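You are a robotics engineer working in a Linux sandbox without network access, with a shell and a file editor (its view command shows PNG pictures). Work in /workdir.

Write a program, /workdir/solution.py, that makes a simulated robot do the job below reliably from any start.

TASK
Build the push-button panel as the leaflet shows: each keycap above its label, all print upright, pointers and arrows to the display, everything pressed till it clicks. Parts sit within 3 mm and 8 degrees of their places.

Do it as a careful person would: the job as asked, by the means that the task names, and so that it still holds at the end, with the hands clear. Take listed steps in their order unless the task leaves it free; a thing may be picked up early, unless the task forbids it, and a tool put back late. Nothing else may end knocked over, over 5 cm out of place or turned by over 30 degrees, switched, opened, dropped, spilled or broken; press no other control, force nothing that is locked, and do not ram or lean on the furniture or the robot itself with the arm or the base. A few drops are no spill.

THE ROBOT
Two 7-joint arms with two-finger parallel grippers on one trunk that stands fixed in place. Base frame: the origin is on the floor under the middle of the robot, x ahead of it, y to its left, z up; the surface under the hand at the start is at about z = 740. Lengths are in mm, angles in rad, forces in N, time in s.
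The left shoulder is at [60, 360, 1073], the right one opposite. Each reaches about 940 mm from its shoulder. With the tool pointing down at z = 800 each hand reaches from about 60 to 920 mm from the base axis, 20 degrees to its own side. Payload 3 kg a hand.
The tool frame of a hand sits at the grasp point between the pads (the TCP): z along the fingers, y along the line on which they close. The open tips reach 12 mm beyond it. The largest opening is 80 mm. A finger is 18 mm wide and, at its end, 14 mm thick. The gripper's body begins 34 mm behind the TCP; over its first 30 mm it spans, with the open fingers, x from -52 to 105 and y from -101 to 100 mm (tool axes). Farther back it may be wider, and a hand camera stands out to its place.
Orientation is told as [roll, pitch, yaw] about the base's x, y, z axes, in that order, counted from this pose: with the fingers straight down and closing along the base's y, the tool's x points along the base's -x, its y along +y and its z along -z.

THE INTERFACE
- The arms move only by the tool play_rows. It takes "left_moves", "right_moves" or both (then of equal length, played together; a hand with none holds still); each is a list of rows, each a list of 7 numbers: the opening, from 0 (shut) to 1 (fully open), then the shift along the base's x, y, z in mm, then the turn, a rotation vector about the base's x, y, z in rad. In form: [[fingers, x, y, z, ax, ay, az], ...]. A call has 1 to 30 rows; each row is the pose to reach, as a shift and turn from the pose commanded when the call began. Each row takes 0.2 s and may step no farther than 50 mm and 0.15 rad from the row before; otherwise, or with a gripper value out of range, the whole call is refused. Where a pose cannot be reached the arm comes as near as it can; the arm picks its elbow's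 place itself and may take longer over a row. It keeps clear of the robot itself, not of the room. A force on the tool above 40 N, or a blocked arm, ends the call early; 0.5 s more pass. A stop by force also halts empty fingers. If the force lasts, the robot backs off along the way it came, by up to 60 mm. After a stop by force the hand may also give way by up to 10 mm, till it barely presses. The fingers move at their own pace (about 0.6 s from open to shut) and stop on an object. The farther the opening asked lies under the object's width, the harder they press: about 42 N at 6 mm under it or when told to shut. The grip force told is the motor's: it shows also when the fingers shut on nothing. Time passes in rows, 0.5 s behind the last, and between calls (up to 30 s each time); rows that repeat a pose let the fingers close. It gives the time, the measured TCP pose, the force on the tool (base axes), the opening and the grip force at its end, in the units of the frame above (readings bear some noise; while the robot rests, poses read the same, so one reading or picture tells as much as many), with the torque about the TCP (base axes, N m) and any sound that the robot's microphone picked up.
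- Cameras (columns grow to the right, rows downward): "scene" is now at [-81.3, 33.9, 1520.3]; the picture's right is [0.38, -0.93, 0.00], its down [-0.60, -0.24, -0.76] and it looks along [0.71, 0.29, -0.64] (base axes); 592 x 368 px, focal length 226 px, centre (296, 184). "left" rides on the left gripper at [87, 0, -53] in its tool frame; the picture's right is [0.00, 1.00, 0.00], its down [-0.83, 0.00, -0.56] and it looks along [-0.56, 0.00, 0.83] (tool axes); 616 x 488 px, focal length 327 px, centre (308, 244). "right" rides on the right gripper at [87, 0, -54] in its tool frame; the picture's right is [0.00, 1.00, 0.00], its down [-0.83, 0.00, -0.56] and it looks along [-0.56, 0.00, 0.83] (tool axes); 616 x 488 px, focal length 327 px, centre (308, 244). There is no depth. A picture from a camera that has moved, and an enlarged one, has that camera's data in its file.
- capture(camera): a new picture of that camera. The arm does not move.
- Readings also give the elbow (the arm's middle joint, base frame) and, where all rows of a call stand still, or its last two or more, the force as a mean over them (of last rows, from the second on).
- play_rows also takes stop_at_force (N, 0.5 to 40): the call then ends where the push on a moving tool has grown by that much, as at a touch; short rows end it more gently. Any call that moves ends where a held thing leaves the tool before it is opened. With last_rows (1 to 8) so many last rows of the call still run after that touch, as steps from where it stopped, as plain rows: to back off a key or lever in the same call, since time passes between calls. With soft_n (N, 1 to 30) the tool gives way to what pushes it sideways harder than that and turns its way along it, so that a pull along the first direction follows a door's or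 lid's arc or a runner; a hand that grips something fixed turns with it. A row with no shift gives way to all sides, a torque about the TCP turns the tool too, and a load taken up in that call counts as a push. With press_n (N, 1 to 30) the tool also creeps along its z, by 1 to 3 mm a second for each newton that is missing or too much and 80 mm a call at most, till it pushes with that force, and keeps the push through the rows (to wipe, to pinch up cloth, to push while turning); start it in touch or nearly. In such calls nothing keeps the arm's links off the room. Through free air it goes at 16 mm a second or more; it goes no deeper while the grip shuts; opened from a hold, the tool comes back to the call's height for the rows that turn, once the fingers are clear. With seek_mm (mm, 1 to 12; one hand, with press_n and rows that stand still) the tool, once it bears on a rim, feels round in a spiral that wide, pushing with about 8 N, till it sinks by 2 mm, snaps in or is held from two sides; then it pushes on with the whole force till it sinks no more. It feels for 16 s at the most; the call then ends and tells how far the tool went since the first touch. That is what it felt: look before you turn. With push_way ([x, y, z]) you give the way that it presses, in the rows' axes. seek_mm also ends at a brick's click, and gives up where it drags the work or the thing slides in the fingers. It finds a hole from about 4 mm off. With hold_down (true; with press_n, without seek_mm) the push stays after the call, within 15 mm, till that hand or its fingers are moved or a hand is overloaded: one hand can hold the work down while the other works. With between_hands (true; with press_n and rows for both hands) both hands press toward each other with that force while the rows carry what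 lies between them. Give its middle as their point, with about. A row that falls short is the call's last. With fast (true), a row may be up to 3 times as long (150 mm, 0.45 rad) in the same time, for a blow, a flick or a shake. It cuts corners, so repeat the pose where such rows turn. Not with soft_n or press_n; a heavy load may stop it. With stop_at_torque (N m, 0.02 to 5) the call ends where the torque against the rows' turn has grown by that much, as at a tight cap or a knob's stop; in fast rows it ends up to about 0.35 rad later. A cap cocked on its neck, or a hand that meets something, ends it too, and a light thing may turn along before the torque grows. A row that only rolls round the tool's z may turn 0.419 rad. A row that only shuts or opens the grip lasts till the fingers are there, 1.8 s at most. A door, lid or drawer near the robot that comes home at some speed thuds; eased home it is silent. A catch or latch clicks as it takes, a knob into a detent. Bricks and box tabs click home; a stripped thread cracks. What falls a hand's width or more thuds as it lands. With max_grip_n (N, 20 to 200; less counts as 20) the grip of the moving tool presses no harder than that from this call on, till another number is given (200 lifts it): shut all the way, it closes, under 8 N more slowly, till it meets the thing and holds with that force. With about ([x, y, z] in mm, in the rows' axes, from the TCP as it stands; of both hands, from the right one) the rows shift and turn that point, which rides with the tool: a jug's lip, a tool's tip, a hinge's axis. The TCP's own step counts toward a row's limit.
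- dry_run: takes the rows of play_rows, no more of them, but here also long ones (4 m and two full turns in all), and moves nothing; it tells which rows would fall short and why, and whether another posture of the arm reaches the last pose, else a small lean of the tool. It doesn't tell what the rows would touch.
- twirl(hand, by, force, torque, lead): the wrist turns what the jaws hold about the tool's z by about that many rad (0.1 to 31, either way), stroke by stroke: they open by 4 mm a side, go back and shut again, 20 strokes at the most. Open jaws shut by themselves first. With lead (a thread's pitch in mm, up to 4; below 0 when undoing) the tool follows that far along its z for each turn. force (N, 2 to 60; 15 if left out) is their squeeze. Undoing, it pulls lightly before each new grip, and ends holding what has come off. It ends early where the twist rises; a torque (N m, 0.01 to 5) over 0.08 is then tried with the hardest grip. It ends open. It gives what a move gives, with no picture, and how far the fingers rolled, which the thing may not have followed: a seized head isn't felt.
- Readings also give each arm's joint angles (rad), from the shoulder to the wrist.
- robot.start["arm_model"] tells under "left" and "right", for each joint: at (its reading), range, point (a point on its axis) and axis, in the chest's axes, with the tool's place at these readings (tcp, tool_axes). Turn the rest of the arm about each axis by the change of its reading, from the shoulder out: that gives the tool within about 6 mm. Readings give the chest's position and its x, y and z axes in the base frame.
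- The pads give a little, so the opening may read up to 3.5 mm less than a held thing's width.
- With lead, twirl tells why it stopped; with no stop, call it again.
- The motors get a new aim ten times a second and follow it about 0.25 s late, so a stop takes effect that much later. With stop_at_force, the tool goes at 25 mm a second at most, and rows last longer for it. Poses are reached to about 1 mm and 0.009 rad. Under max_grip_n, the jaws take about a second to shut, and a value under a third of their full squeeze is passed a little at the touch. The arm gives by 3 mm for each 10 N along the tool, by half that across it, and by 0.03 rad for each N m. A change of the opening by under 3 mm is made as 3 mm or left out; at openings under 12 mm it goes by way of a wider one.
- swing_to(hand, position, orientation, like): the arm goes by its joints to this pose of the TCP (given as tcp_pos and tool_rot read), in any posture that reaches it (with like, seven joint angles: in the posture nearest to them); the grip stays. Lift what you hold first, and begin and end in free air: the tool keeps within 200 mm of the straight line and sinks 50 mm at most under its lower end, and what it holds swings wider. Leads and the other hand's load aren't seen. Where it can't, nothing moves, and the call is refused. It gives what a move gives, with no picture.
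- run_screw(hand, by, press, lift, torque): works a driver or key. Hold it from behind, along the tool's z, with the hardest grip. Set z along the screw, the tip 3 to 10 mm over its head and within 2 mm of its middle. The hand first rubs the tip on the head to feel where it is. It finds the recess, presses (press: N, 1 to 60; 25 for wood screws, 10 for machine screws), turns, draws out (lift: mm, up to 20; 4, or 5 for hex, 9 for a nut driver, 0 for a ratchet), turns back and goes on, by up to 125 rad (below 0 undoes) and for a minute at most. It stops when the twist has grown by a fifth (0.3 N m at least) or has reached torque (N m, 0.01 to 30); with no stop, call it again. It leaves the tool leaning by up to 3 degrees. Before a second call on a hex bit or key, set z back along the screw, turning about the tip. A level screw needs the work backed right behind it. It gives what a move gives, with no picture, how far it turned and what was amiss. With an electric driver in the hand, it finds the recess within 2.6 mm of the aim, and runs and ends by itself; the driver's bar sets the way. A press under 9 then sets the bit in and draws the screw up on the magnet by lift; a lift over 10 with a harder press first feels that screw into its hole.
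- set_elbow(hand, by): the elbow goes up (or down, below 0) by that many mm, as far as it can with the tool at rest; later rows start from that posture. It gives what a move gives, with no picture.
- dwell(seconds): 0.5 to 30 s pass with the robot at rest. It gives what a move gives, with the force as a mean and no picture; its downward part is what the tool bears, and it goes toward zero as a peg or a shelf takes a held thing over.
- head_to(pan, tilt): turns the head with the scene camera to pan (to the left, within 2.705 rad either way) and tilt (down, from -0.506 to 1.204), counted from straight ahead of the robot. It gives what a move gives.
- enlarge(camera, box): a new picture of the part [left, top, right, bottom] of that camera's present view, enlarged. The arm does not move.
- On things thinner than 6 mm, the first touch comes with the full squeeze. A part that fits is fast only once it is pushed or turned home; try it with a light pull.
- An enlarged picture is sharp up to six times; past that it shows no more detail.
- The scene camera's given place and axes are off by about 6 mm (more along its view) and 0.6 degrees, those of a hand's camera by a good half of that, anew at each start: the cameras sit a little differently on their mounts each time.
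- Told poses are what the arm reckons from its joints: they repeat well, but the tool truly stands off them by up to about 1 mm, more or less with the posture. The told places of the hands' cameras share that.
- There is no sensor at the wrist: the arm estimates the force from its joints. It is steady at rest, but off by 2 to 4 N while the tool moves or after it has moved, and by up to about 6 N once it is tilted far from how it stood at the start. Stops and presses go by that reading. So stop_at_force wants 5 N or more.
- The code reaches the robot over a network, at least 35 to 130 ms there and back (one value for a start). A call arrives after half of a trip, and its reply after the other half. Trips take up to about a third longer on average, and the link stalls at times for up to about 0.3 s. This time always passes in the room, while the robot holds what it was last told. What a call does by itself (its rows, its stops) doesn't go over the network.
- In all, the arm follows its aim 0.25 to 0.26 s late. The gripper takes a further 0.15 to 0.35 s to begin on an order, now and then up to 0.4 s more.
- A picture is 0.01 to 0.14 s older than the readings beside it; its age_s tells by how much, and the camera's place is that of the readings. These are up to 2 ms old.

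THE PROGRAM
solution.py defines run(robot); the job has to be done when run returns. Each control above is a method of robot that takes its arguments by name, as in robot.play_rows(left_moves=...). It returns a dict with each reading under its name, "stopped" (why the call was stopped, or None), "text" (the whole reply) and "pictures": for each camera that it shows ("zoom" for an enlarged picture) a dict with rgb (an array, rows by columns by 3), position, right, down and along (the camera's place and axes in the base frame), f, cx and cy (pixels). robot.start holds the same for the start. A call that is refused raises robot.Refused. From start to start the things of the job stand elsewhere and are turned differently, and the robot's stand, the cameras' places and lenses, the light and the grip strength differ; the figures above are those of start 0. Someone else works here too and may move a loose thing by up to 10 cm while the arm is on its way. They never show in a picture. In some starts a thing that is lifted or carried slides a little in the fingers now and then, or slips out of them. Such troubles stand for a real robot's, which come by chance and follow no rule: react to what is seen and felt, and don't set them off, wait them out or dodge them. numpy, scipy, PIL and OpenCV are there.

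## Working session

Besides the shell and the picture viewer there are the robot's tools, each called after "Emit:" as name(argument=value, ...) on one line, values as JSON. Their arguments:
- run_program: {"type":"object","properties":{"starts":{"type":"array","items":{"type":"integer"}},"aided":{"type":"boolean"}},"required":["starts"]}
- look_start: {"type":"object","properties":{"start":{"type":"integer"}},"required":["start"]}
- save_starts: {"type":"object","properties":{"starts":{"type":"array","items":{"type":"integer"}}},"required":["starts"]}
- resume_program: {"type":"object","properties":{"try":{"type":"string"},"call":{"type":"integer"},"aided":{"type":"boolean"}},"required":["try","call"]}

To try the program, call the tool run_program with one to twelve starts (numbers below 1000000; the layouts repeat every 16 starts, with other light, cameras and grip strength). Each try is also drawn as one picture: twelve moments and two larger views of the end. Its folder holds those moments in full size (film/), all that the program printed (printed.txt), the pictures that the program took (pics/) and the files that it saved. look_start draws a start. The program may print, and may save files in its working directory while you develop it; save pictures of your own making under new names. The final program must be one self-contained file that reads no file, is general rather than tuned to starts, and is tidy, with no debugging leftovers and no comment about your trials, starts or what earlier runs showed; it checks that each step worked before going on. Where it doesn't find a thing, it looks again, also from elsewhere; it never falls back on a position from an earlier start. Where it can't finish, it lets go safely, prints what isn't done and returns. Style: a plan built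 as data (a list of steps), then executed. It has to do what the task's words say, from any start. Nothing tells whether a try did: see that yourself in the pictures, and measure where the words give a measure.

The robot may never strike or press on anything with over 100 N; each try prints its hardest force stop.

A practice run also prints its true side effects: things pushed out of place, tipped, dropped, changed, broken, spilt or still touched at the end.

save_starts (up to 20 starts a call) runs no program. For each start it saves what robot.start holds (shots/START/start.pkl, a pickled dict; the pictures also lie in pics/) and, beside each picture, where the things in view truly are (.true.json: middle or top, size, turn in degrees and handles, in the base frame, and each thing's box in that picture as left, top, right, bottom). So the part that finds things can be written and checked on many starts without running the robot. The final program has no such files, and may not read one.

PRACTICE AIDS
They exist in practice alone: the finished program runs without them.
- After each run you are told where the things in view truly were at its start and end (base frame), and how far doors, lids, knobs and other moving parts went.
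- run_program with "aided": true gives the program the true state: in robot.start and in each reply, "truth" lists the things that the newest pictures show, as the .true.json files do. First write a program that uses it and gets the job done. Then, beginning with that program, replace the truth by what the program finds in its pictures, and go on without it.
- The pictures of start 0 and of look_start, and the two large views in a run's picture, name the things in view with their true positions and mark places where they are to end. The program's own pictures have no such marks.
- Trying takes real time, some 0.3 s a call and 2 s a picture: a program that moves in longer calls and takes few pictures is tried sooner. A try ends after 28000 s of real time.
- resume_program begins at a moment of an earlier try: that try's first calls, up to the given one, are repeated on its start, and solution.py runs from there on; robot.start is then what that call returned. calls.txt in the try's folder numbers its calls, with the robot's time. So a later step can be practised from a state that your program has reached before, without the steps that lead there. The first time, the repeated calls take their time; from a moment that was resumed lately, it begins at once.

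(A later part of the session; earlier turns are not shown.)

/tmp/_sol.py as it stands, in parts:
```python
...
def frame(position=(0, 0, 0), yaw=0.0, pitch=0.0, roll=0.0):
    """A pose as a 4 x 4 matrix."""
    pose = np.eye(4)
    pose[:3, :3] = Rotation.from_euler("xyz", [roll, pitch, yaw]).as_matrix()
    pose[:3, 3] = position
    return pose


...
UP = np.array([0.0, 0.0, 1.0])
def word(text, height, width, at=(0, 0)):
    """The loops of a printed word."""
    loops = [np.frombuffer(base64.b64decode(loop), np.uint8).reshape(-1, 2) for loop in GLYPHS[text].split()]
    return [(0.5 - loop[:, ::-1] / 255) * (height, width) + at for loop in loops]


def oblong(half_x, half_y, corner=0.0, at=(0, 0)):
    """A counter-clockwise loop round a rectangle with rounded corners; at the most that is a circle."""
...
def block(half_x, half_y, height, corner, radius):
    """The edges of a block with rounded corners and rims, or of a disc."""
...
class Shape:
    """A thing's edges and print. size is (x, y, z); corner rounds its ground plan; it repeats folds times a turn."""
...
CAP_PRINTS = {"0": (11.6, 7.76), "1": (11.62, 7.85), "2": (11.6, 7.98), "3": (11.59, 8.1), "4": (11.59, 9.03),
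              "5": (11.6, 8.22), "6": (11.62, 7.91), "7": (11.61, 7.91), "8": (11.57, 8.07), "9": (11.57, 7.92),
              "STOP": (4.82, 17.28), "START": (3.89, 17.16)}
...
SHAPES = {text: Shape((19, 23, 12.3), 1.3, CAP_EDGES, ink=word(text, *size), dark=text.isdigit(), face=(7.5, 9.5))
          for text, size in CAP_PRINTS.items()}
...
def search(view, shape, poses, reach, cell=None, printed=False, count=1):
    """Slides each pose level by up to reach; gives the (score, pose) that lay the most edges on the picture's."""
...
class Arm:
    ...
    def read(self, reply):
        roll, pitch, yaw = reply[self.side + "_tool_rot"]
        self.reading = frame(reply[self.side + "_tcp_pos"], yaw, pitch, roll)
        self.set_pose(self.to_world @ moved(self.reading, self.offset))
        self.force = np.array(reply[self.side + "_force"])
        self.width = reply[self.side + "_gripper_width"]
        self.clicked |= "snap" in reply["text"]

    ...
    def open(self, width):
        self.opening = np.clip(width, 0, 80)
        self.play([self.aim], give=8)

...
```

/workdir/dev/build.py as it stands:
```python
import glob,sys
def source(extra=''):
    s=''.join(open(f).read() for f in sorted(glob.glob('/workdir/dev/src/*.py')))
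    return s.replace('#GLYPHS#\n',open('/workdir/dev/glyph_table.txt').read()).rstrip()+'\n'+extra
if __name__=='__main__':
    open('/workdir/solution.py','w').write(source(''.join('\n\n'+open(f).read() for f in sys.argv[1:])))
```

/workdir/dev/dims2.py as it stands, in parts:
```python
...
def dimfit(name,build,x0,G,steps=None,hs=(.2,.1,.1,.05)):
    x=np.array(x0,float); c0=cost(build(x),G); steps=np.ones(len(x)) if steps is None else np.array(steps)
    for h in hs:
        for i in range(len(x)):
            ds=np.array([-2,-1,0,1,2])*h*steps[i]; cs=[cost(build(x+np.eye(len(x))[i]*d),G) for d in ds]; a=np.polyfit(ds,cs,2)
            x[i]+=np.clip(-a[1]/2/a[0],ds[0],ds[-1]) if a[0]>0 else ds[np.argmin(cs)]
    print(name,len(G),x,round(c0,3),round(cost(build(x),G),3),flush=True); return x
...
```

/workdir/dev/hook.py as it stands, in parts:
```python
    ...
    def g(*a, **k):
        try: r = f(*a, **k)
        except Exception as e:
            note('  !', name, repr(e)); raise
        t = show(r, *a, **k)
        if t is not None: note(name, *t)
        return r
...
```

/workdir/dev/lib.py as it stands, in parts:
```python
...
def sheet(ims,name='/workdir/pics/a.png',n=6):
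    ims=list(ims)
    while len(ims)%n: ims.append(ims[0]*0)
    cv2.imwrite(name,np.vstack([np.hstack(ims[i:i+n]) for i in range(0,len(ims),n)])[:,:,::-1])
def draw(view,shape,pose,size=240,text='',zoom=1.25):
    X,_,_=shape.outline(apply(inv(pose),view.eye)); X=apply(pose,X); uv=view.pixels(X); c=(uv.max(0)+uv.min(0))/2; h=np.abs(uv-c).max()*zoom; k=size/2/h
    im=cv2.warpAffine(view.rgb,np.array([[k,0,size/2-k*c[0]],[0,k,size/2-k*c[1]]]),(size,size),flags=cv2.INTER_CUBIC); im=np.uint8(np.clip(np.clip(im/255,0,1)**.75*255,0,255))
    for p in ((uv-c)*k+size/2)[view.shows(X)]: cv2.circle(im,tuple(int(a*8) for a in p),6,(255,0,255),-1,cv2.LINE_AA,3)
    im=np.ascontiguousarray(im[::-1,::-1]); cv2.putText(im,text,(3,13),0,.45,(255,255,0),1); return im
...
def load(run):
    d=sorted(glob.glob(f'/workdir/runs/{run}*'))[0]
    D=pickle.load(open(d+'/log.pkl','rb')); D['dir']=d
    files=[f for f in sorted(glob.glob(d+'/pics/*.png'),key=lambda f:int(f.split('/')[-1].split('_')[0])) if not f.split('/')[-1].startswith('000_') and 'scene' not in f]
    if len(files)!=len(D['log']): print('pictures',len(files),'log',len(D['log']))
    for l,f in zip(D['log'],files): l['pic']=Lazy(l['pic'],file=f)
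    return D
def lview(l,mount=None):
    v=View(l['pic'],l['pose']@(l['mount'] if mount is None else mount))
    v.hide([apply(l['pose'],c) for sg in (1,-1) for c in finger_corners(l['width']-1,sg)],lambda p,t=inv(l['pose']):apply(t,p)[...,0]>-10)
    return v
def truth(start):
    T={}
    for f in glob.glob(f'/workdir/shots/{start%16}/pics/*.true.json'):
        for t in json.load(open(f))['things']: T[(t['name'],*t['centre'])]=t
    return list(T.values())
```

View /workdir/pics/a.png

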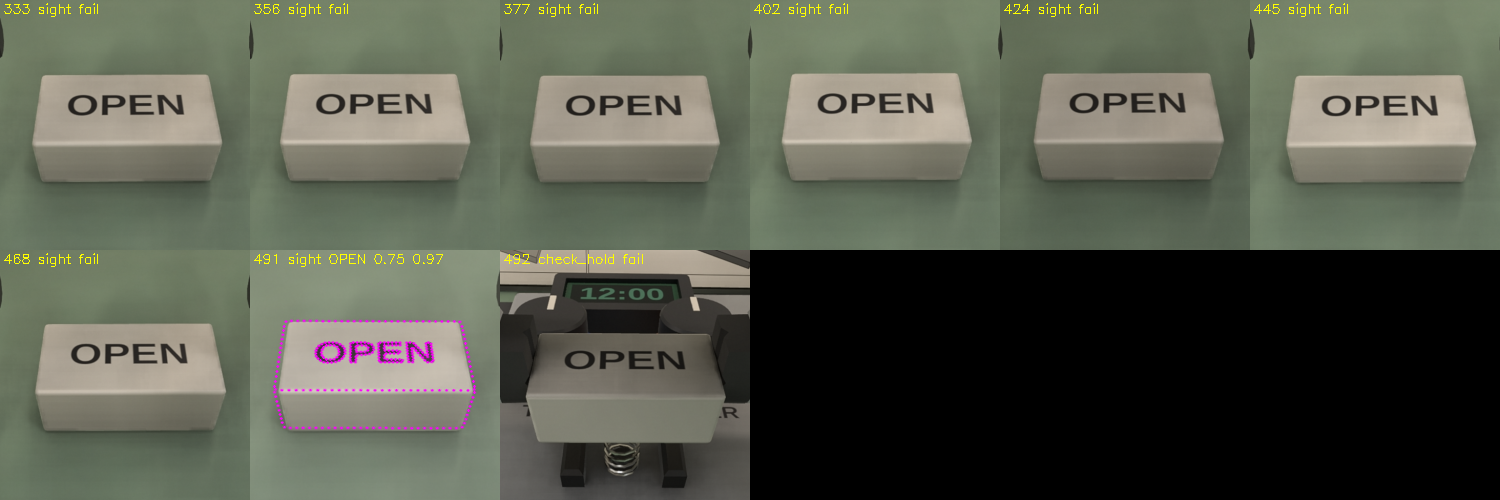

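```bash
cd /workdir/dev; cat dims2.py; cat t19.py t18.py | head -60; python - <<'E'
from lib import *
for t in truth(2):
    print({k:v for k,v in t.items() if k!='box'})
E
ls ../runs
```

```text
from t10 import *
def cost(shape,groups):
    c=0;n=0
    for g in groups:
        v=g[0]; g[1]=refine([v],shape,g[1],g[2],reaches=(.4,))[0]; p=g[1]
        X,Wy,t=shape.outline(apply(inv(p),v.eye)); X=apply(p,X); Wy=Wy@p[:3,:3].T; s=v.shows(X); _,o,cl=match_edges(v,X[s],Wy[s],.6)
        d=o/v.scale(p[:3,3]); c+=(t[s]*np.where(cl,d*d/(d*d+.15**2),.8)).sum()/t[s].sum(); n+=1
    return c/n
def dimfit(name,build,x0,G,steps=None,hs=(.2,.1,.1,.05)):
    x=np.array(x0,float); c0=cost(build(x),G); steps=np.ones(len(x)) if steps is None else np.array(steps)
    for h in hs:
        for i in range(len(x)):
            ds=np.array([-2,-1,0,1,2])*h*steps[i]; cs=[cost(build(x+np.eye(len(x))[i]*d),G) for d in ds]; a=np.polyfit(ds,cs,2)
            x[i]+=np.clip(-a[1]/2/a[0],ds[0],ds[-1]) if a[0]>0 else ds[np.argmin(cs)]
    print(name,len(G),x,round(c0,3),round(cost(build(x),G),3),flush=True); return x
if __name__=='__main__':
    D=load('012'); G=[]
    for l in D['log']:
        if l['step'] and 'ring' in l['step'] and l['tag'] in ('check_hold','sight'):
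            v=lview(l); f=identify(v,l['args'][0]-UP*3.75,6,[FAMILIES[1]]); print(l['tag'],f and round(float(print_match(v,f.shape,[f.pose])[0]),2),end='; ')
            if f: G.append([v,f.pose,(3,3,.05,.003,.003,1)])
    def ring(x):
        global TICK,ARROW
        import lib; lib.TICK=(x[3],x[4],x[5],np.radians(x[6])); lib.ARROW=x[7:10]
        return Shape((46,46,x[1]),23,block(x[0],x[0],x[1],x[0],0),4,(x[2],x[2]),ring_marks())
    dimfit('ring',ring,[23,7.5,6.9,1.85,.6,19,27,15,21.7,2.8],G[::2])
from dims2 import *
def coil2(R,w,z0,z1,turns=5,e=.5):
    a=np.arange(round(turns*12)+1)*pi/6; c=np.c_[R*np.cos(a),R*np.sin(a),np.interp(a/2/pi,[e,turns-e],[z0,z1])]; d=np.diff(c,axis=0)
    return np.concatenate([edge_rows(c[:-1]+t*d,unit(d),UP,w,-2) for t in (.3,.7)])
D=load('013_start1'); L=[l for l in D['log'] if l['step']=='spring' and l['tag'] in('sight','check_hold')][:3]
ims=[]; G=[]
for l in L:
    v=lview(l); res=[]
    for turns,e in ((5,.5),(5,.75),(5,.25),(5.5,.5),(5.5,.75),(6,1),(4.5,.5)):
        s=Shape((13,13,12),6.5,coil2(6,.5,.5,11.5,turns,e),1)
        for sc,p in search(v,s,[frame(l['part'][1][:3,3],y) for y in np.arange(0,2*pi,.1)],3,cell=.15,count=1):
            q,sh=refine([v],s,p,(3,3,.3,.003,.003,.2),reaches=(.5,.3,.3)); res.append((round(float(sc),2),round(float(sh),2),turns,e,q,s))
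    res.sort(key=lambda r:-r[0]); print([r[:4] for r in res[:5]],res[0][4][:3,3]-l['part'][1][:3,3]); ims.append(draw(v,res[0][5],res[0][4],500)); G.append([v,res[0][4],(3,3,.3,.003,.003,.2)])
dimfit('spring',lambda x:Shape((13,13,12),6.5,coil2(x[0],x[1],6-x[2],6+x[2],res[0][2],x[3]),1),[6,.5,5.5,res[0][3]],G[:3],hs=(.1,.05,.05))
D=load('013_start2'); l=[l for l in D['log'] if l['tag']=='scan' and not l['args']][0]; v=lview(l); im=l['pic']['rgb'].copy()
X=apply(D['leaflets'][155,0],LEAFLET_FOOT.edges[:,:3])
for p in v.pixels(X): cv2.circle(im,tuple(int(a) for a in p),1,(255,0,255),-1)
o=np.zeros((500,1500,3),np.uint8); o[:488,:616]=im[::-1,::-1]; print(D['panel'][:3,3])
cv2.imwrite('../pics/a.png',np.vstack([np.hstack(ims),o])[:,:,::-1])
from t10 import *
for run in sys.argv[1:]:
    D=load(run); job=Job(Fake(D['start']))
    for a in job.arms:
        C=[l for l in D['log'] if l['tag']=='sight_labels' and l['side']==a.side and l.get('seen') is not None]
        ms=[inv(l['pose'])@l['to_world']@camera_pose(l['pic']) for l in D['log'] if l['side']==a.side]
        m=moved(ms[0],*np.mean([np.r_[between(ms[0],x)] for x in ms],0).reshape(2,3)); print(a.side,'mean told mount',m[:3,3],a.mount[:3,3],np.std([np.r_[between(m,x)] for x in ms],0)*[1,1,1,1e3,1e3,1e3])
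        for name in ('reading','picture'):
            S=[(l['pose'] if name=='reading' else camera_pose(l['pic'])@inv(m),inv(l['pose']@l['mount'])@l['seen']) for l in C]
            mo,p,e=fit_mount(S,m,frame((*D['panel'][:2,3],760))); print('   ',name,len(S),mo[:3,3],p[:3,3],round(heading(p)*1000,1),round(e,3))
{'name': 'time dial ring', 'centre': [447.0, 369.0, 744.0], 'size': [46.0, 46.0, 8.0], 'yaw': -128.0, 'tilt': 0, 'foot_top_z': [740.0, 748.0]}
{'name': 'power dial ring', 'centre': [768.0, 387.0, 744.0], 'size': [46.0, 46.0, 8.0], 'yaw': 65.0, 'tilt': 0, 'foot_top_z': [740.0, 748.0]}
{'name': 'button spring', 'centre': [444.0, 183.0, 746.0], 'size': [13.0, 13.0, 12.0], 'yaw': 122.0, 'tilt': 0, 'foot_top_z': [740.0, 752.0]}
{'name': 'seven keycap', 'centre': [521.0, 18.0, 746.0], 'size': [23.0, 19.0, 12.0], 'yaw': 5.0, 'tilt': 0, 'foot_top_z': [740.0, 752.0]}
{'name': 'start keycap', 'centre': [441.0, -74.0, 746.0], 'size': [23.0, 19.0, 12.0], 'yaw': 79.0, 'tilt': 0, 'foot_top_z': [740.0, 752.0]}
{'name': 'two keycap', 'centre': [784.0, -133.0, 746.0], 'size': [23.0, 19.0, 12.0], 'yaw': -117.0, 'tilt': 0, 'foot_top_z': [740.0, 752.0]}
{'name': 'four keycap', 'centre': [580.0, -52.0, 746.0], 'size': [23.0, 19.0, 12.0], 'yaw': 105.0, 'tilt': 0, 'foot_top_z': [740.0, 752.0]}
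{'name': 'nine keycap', 'centre': [834.0, -226.0, 746.0], 'size': [23.0, 19.0, 12.0], 'yaw': -70.0, 'tilt': 0, 'foot_top_z': [740.0, 752.0]}
{'name': 'zero keycap', 'centre': [502.0, -205.0, 746.0], 'size': [23.0, 19.0, 12.0], 'yaw': -100.0, 'tilt': 0, 'foot_top_z': [740.0, 752.0]}
{'name': 'stop keycap', 'centre': [789.0, -376.0, 746.0], 'size': [23.0, 19.0, 12.0], 'yaw': -9.0, 'tilt': 0, 'foot_top_z': [740.0, 752.0]}
{'name': 'one keycap', 'centre': [483.0, -122.0, 746.0], 'size': [23.0, 19.0, 12.0], 'yaw': 82.0, 'tilt': 0, 'foot_top_z': [740.0, 752.0]}
{'name': 'six keycap', 'centre': [689.0, -201.0, 746.0], 'size': [23.0, 19.0, 12.0], 'yaw': 150.0, 'tilt': 0, 'foot_top_z': [740.0, 752.0]}
{'name': 'three keycap', 'centre': [462.0, -18.0, 746.0], 'size': [23.0, 19.0, 12.0], 'yaw': -158.0, 'tilt': 0, 'foot_top_z': [740.0, 752.0]}
{'name': 'eight keycap', 'centre': [545.0, -227.0, 746.0], 'size': [23.0, 19.0, 12.0], 'yaw': 127.0, 'tilt': 0, 'foot_top_z': [740.0, 752.0]}
{'name': 'five keycap', 'centre': [772.0, -319.0, 746.0], 'size': [23.0, 19.0, 12.0], 'yaw': -29.0, 'tilt': 0, 'foot_top_z': [740.0, 752.0]}
{'name': 'pointer knob', 'centre': [927.0, 398.0, 749.0], 'size': [30.0, 30.0, 18.0], 'yaw': -132.0, 'tilt': 0, 'foot_top_z': [740.0, 758.0]}
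002_start1
003_start1
004_start0
004_start2
004_start3
004_start4
005_start0
006_start0
007_start0
008_start0
009_start0
010_start1
011_start1
012_start1
013_start1
013_start2
014_start1
015_start2
```

```bash
cd /workdir/dev; python - <<'E'
from lib import *
seen=set()
for s in range(16):
  for t in truth(s):
    if t['name'] not in seen and 'keycap' not in t['name']:
        seen.add(t['name']); print({k:v for k,v in t.items() if k!='box'})
E
cat t10.py
cat > t20.py <<'E'
from dims2 import *
G=[]
for run in ('015_start2','013_start1','014_start1','012_start1'):
    try: D=load(run)
    except Exception as e: print(run,e); continue
    k=0
    for l in D['log']:
        if l['step']=='OPEN' and l['tag'] in ('sight','check_hold','inspect'):
            v=lview(l); s=SHAPES['OPEN']; near=l['args'][0]-UP*8.25
            if 'part' in l: p=l['part'][1]
            else:
                sc,p=search(v,s,[frame(near,y) for y in np.arange(0,2*pi,.03)],6,printed=True)[0]
            k+=1
            if run.startswith('015') and 1<k<7: continue
            G.append([v,p,(3,3,.3,.003,.003,1)]); print(run,l['n'],l['tag'])
def op(x):
    return Shape((28,52,x[2]),x[3],block(x[0],x[1],x[2],x[3],x[4]),ink=word('OPEN',x[5],x[6],at=(x[7],x[8])),dark=True,face=(8,20))
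x=dimfit('OPEN',op,[14,26,16.5,1.2,1.2,8.15,31.85,0,0],G,hs=(.3,.2,.2,.1,.1,.05))
sheet([draw(g[0],op(x),g[1],370) for g in G[:12]],n=4)
E
time python t20.py
```

```text
{'name': 'time dial ring', 'centre': [509.0, 228.0, 744.0], 'size': [46.0, 46.0, 8.0], 'yaw': -154.0, 'tilt': 0, 'foot_top_z': [740.0, 748.0]}
{'name': 'power dial ring', 'centre': [404.0, 365.0, 744.0], 'size': [46.0, 46.0, 8.0], 'yaw': -127.0, 'tilt': 0, 'foot_top_z': [740.0, 748.0]}
{'name': 'button spring', 'centre': [795.0, 181.0, 746.0], 'size': [13.0, 13.0, 12.0], 'yaw': -156.0, 'tilt': 0, 'foot_top_z': [740.0, 752.0]}
{'name': 'pointer knob', 'centre': [672.0, 319.0, 749.0], 'size': [30.0, 30.0, 18.0], 'yaw': -5.0, 'tilt': 0, 'foot_top_z': [740.0, 758.0]}
from lib import *
NAMES=dict(zip('zero one two three four five six seven eight nine stop start'.split(),list('0123456789')+['STOP','START']))
def myname(n):
    for k,v in [('time dial','blue ring'),('power dial','orange ring'),('spring','spring'),('knob','knob'),('bezel','bezel'),('display','display'),('open','OPEN')]:
        if k in n.lower(): return v
    return NAMES.get(n.split()[0]) if 'keycap' in n else None
class Fake:
    def __init__(s,st): s.start=st
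def setup(D):
    job=Job(Fake(D['start'])); b=job.bench=Bench(D['panel']); b.leaflets=D['leaflets']; b.parts=[Part(*p) for p in D.get('first') or D['parts']]; b.note_clutter(np.ones(b.clutter.shape,bool),D['clutter'])
    for a in job.arms: a.mount=D['mounts'][a.side]
    job.stems=D['stems']; return job
def dry(job,verbose=True):
    b=job.bench
    for step in make_plan(job.stems):
        part=job.choose(step)
        for k in range(3):
            t0=time.time(); t=plan_transfer(b,job.arms,part,step.seats(b.panel))
            if not t: print(step.part,'NONE',part.pose[:2,3]); part.pose=step.seats(b.panel)[0]; break
            a=t.arm; a.opening=a.width=t.width+t.play; g=moved(part.pose@t.grip,28*UP); r1=b.route(a,g); a.pose=a.aim=part.pose@t.grip; a.load=part; a.width=t.width
            g=moved(t.goal,(30-step.depth if t.final else 20)*UP)@t.grip; r2=b.route(a,g); a.load=None; a.pose=a.aim=moved(t.goal@t.grip,28*UP)
            e=np.degrees(Rotation.from_matrix(t.grip[:3,:3]).as_euler('xyz'))
            if verbose or not(r1 and r2) or t.cost>15: print(f'{step.part:12s}',part.pose[:2,3].round(),a.side,e[1:].round(),t.play,t.release,round(t.cost,1),t.final,r1 and len(r1),r2 and len(r2),round(time.time()-t0,1))
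            part.pose=t.goal
            if t.final: break
        part.seated=True
if __name__=='__main__':
    D=load(sys.argv[1]); print({k:(v[:3,3],heading(v)) for k,v in D['leaflets'].items()}); dry(setup(D))
    cv2.imwrite('/workdir/pics/a.png',D['clutter'][::-1,::-1]*255)
015_start2 333 sight
015_start2 468 sight
015_start2 491 sight
015_start2 492 check_hold
013_start1 167 sight
013_start1 182 sight
013_start1 201 sight
013_start1 202 sight
013_start1 203 sight
013_start1 204 sight
013_start1 205 check_hold
013_start1 207 check_hold
013_start1 208 inspect
014_start1 [Errno 2] No such file or directory: '/workdir/runs/014_start1/log.pkl'
OPEN 13 [13.85 26.21 16.83  2.47  1.74  8.2  31.73  0.02  0.05] 0.364 0.237
real	0m9.946s
user	0m18.435s
sys	0m0.140s
```

View /workdir/pics/a.png

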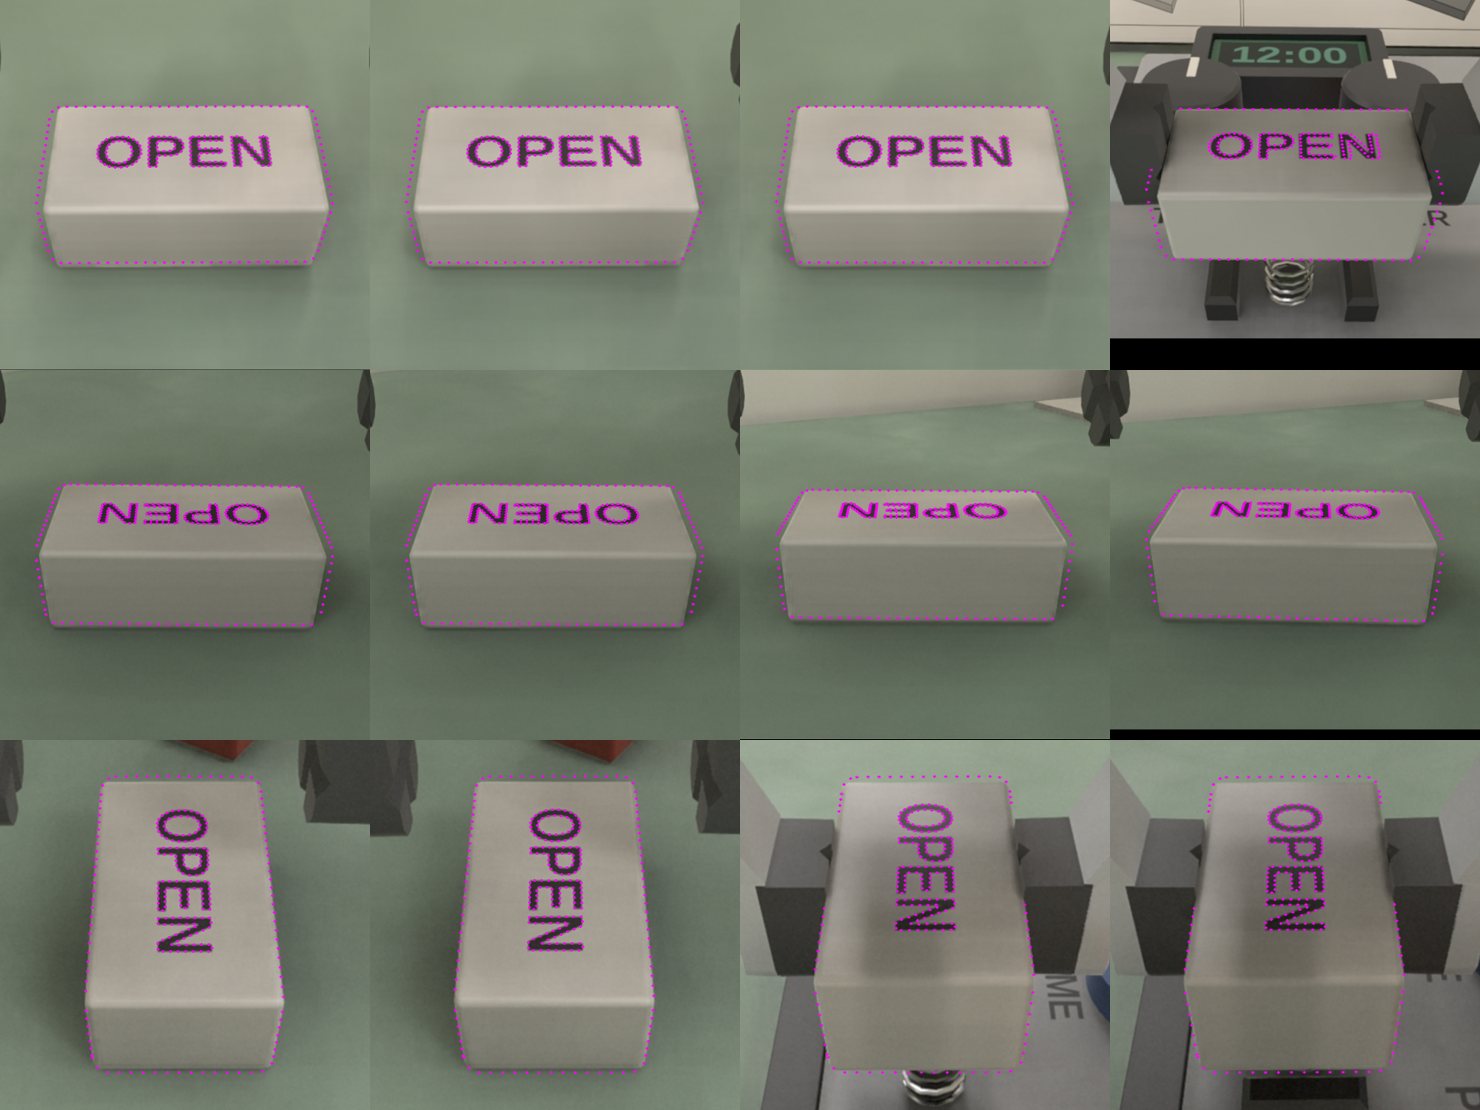

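```bash
cd /workdir/dev; sed -i 's/\[14,26,16.5,1.2,1.2,8.15,31.85,0,0\],G,hs=(.3,.2,.2,.1,.1,.05)/[14,25,17,1.0,1.0,8.15,31.85,0,0],G,hs=(.2,.1,.1,.1,.05,.05)/' t20.py; python t20.py | tail -1
cat > t21.py <<'E'
from dims2 import *
def groups(names,runs=('015_start2','013_start1','013_start2','012_start1'),most=4):
    G=[]
    for run in runs:
        try: D=load(run)
        except Exception as e: continue
        k={}
        for l in D['log']:
            if l['step'] in names and l['tag'] in ('sight','check_hold') and 'part' in l and l['part'][0] in names:
                key=(l['step'],l['tag']); k[key]=k.get(key,0)+1
                if k[key]<=most: G.append([lview(l),l['part'][1],(3,3,.3,.003,.003,1)])
    return G
if __name__=='__main__':
    G=groups(['display'],most=2)
    f=lambda x:Shape((26,60,x[2]),x[3],block(*x[:5]),ink=word('12:00',x[5],x[6],at=(x[7],x[8])),face=(9,25))
    x=dimfit('display',f,[13,30,11,.6,.6,12.45,43.07,0,0],G,hs=(.1,.1,.05,.05)); ims=[draw(g[0],f(x),g[1],370) for g in G[:4]]
    G=groups(['knob'],most=2)
    f=lambda x:Shape((30,30,x[1]),15,block(x[0],x[0],x[1],x[0],x[2]),60,ink=[oblong(x[3],x[4],at=(x[5],0))],face=(13.5,)*3)
    x=dimfit('knob',f,[15,18.5,1.7,5.8,1.35,7.75],G,hs=(.1,.1,.05,.05)); ims+=[draw(g[0],f(x),g[1],370) for g in G[:4]]
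    for n in '1234':
        G=groups([n]); f=lambda x:Shape((19,23,x[2]),x[3],block(*x[:5]),ink=word(n,x[5],x[6],at=(x[7],x[8])),dark=True,face=(7.5,9.5))
        x=dimfit(n,f,[9.5,11.5,12.3,1.3,1.3,*CAP_PRINTS[n],0,0],G,hs=(.1,.1,.05,.05)); ims+=[draw(g[0],f(x),g[1],370) for g in G[:1]]
    sheet(ims,'../pics/b.png',n=4)
E
python t21.py
```

```text
OPEN 13 [13.97 24.86 17.5   1.01  1.53  8.29 31.66  0.06  0.29] 0.439 0.148
display 12 [12.87 30.21 11.2   0.48  0.7  12.49 43.05  0.08  0.17] 0.214 0.125
knob 8 [14.91 18.74  1.87  5.8   1.32  7.87] 0.21 0.119
1 4 [ 9.49 11.72 12.48  1.15  1.43 11.58  7.81  0.1  -0.04] 0.178 0.116
2 3 [ 9.49 11.61 12.31  1.36  1.56 11.53  7.96  0.08  0.22] 0.174 0.111
3 4 [ 9.48 11.77 12.38  0.93  1.24 11.58  8.13  0.09 -0.07] 0.178 0.125
4 4 [ 9.56 11.51 12.33  1.3   1.47 11.59  9.01  0.22 -0.03] 0.166 0.083
```

View /workdir/pics/b.png

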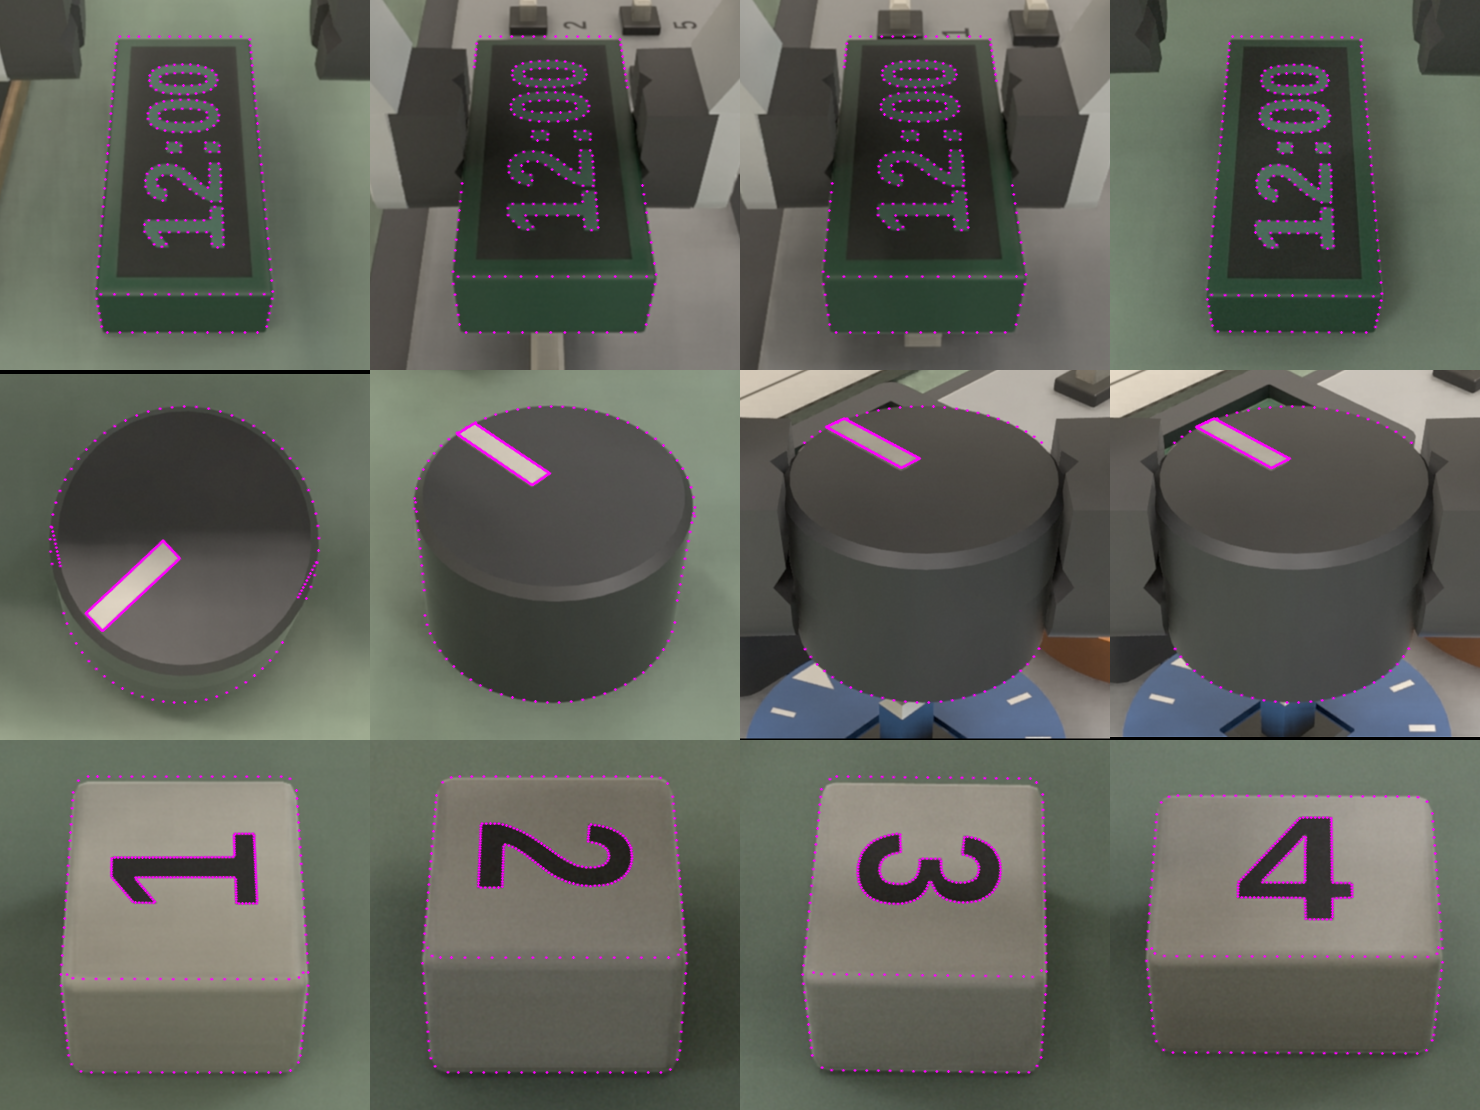

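```bash
cd /workdir/dev; cat > t22.py <<'E'
from t21 import *
def lifted(s,h):
    s.marks=s.marks+UP*h; return s
G=groups(['display'],most=2)
f=lambda x:lifted(Shape((26,60,11),x[0],block(13,30,x[6],x[0],x[1]),ink=word('12:00',x[2],x[3],at=(x[4],0)),face=(9,25)),x[5])
x=dimfit('display',f,[.6,.6,12.45,43.07,0,.3,11],G,hs=(.1,.1,.05,.05)); ims=[draw(g[0],f(x),g[1],370) for g in G[:2]]
G=groups(['knob'],most=2)
f=lambda x:lifted(Shape((30,30,18),15,block(15,15,x[0],15,x[1]),60,ink=[oblong(x[2],x[3],at=(x[4],0))],face=(13.5,)*3),x[5])
x=dimfit('knob',f,[18,1.2,5.8,1.35,7.75,.5],G,hs=(.1,.1,.05,.05)); ims+=[draw(g[0],f(x),g[1],370) for g in G[1:3]]
for n in '1234':
    G=groups([n]); f=lambda x:lifted(Shape((19,23,12),1.3,block(9.5,11.5,12,x[0],x[1]),ink=word(n,x[2],x[3],at=(x[4],x[5])),dark=True,face=(7.5,9.5)),x[6])
    x=dimfit(n,f,[1.3,1.3,*CAP_PRINTS[n],0,0,.4],G,hs=(.1,.1,.05,.05)); ims+=[draw(g[0],f(x),g[1],370) for g in G[:1]]
exec(open('t20.py').read().split('def op')[0])
f=lambda x:lifted(Shape((28,50,17),1.2,block(14,25,x[0],x[1],x[2]),ink=word('OPEN',x[3],x[4],at=(x[5],x[6])),dark=True,face=(8,20)),x[7])
x=dimfit('OPEN',f,[17,1.2,1.2,8.25,31.7,0,0,.4],G,hs=(.1,.1,.1,.05,.05)); ims+=[draw(g[0],f(x),g[1],370) for g in G[1::3]]
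sheet(ims,'../pics/b.png',n=4)
E
python t22.py | grep -v "_start"
```

```text
display 12 [ 0.65  0.79 12.5  43.04  0.06  0.36 10.98] 0.153 0.075
knob 8 [18.02  1.19  5.78  1.32  7.79  0.61] 0.184 0.128
1 4 [ 1.14  1.46 11.55  7.84  0.1  -0.05  0.37] 0.134 0.077
2 3 [ 1.36  1.33 11.52  7.95  0.08 -0.03  0.4 ] 0.096 0.063
3 4 [ 1.43  1.24 11.53  8.11  0.1   0.12  0.4 ] 0.116 0.064
4 4 [ 1.2   1.22 11.56  9.01  0.05 -0.04  0.4 ] 0.085 0.056
OPEN 13 [17.19  1.17  1.34  8.24 31.72  0.07  0.27  0.47] 0.556 0.256
```

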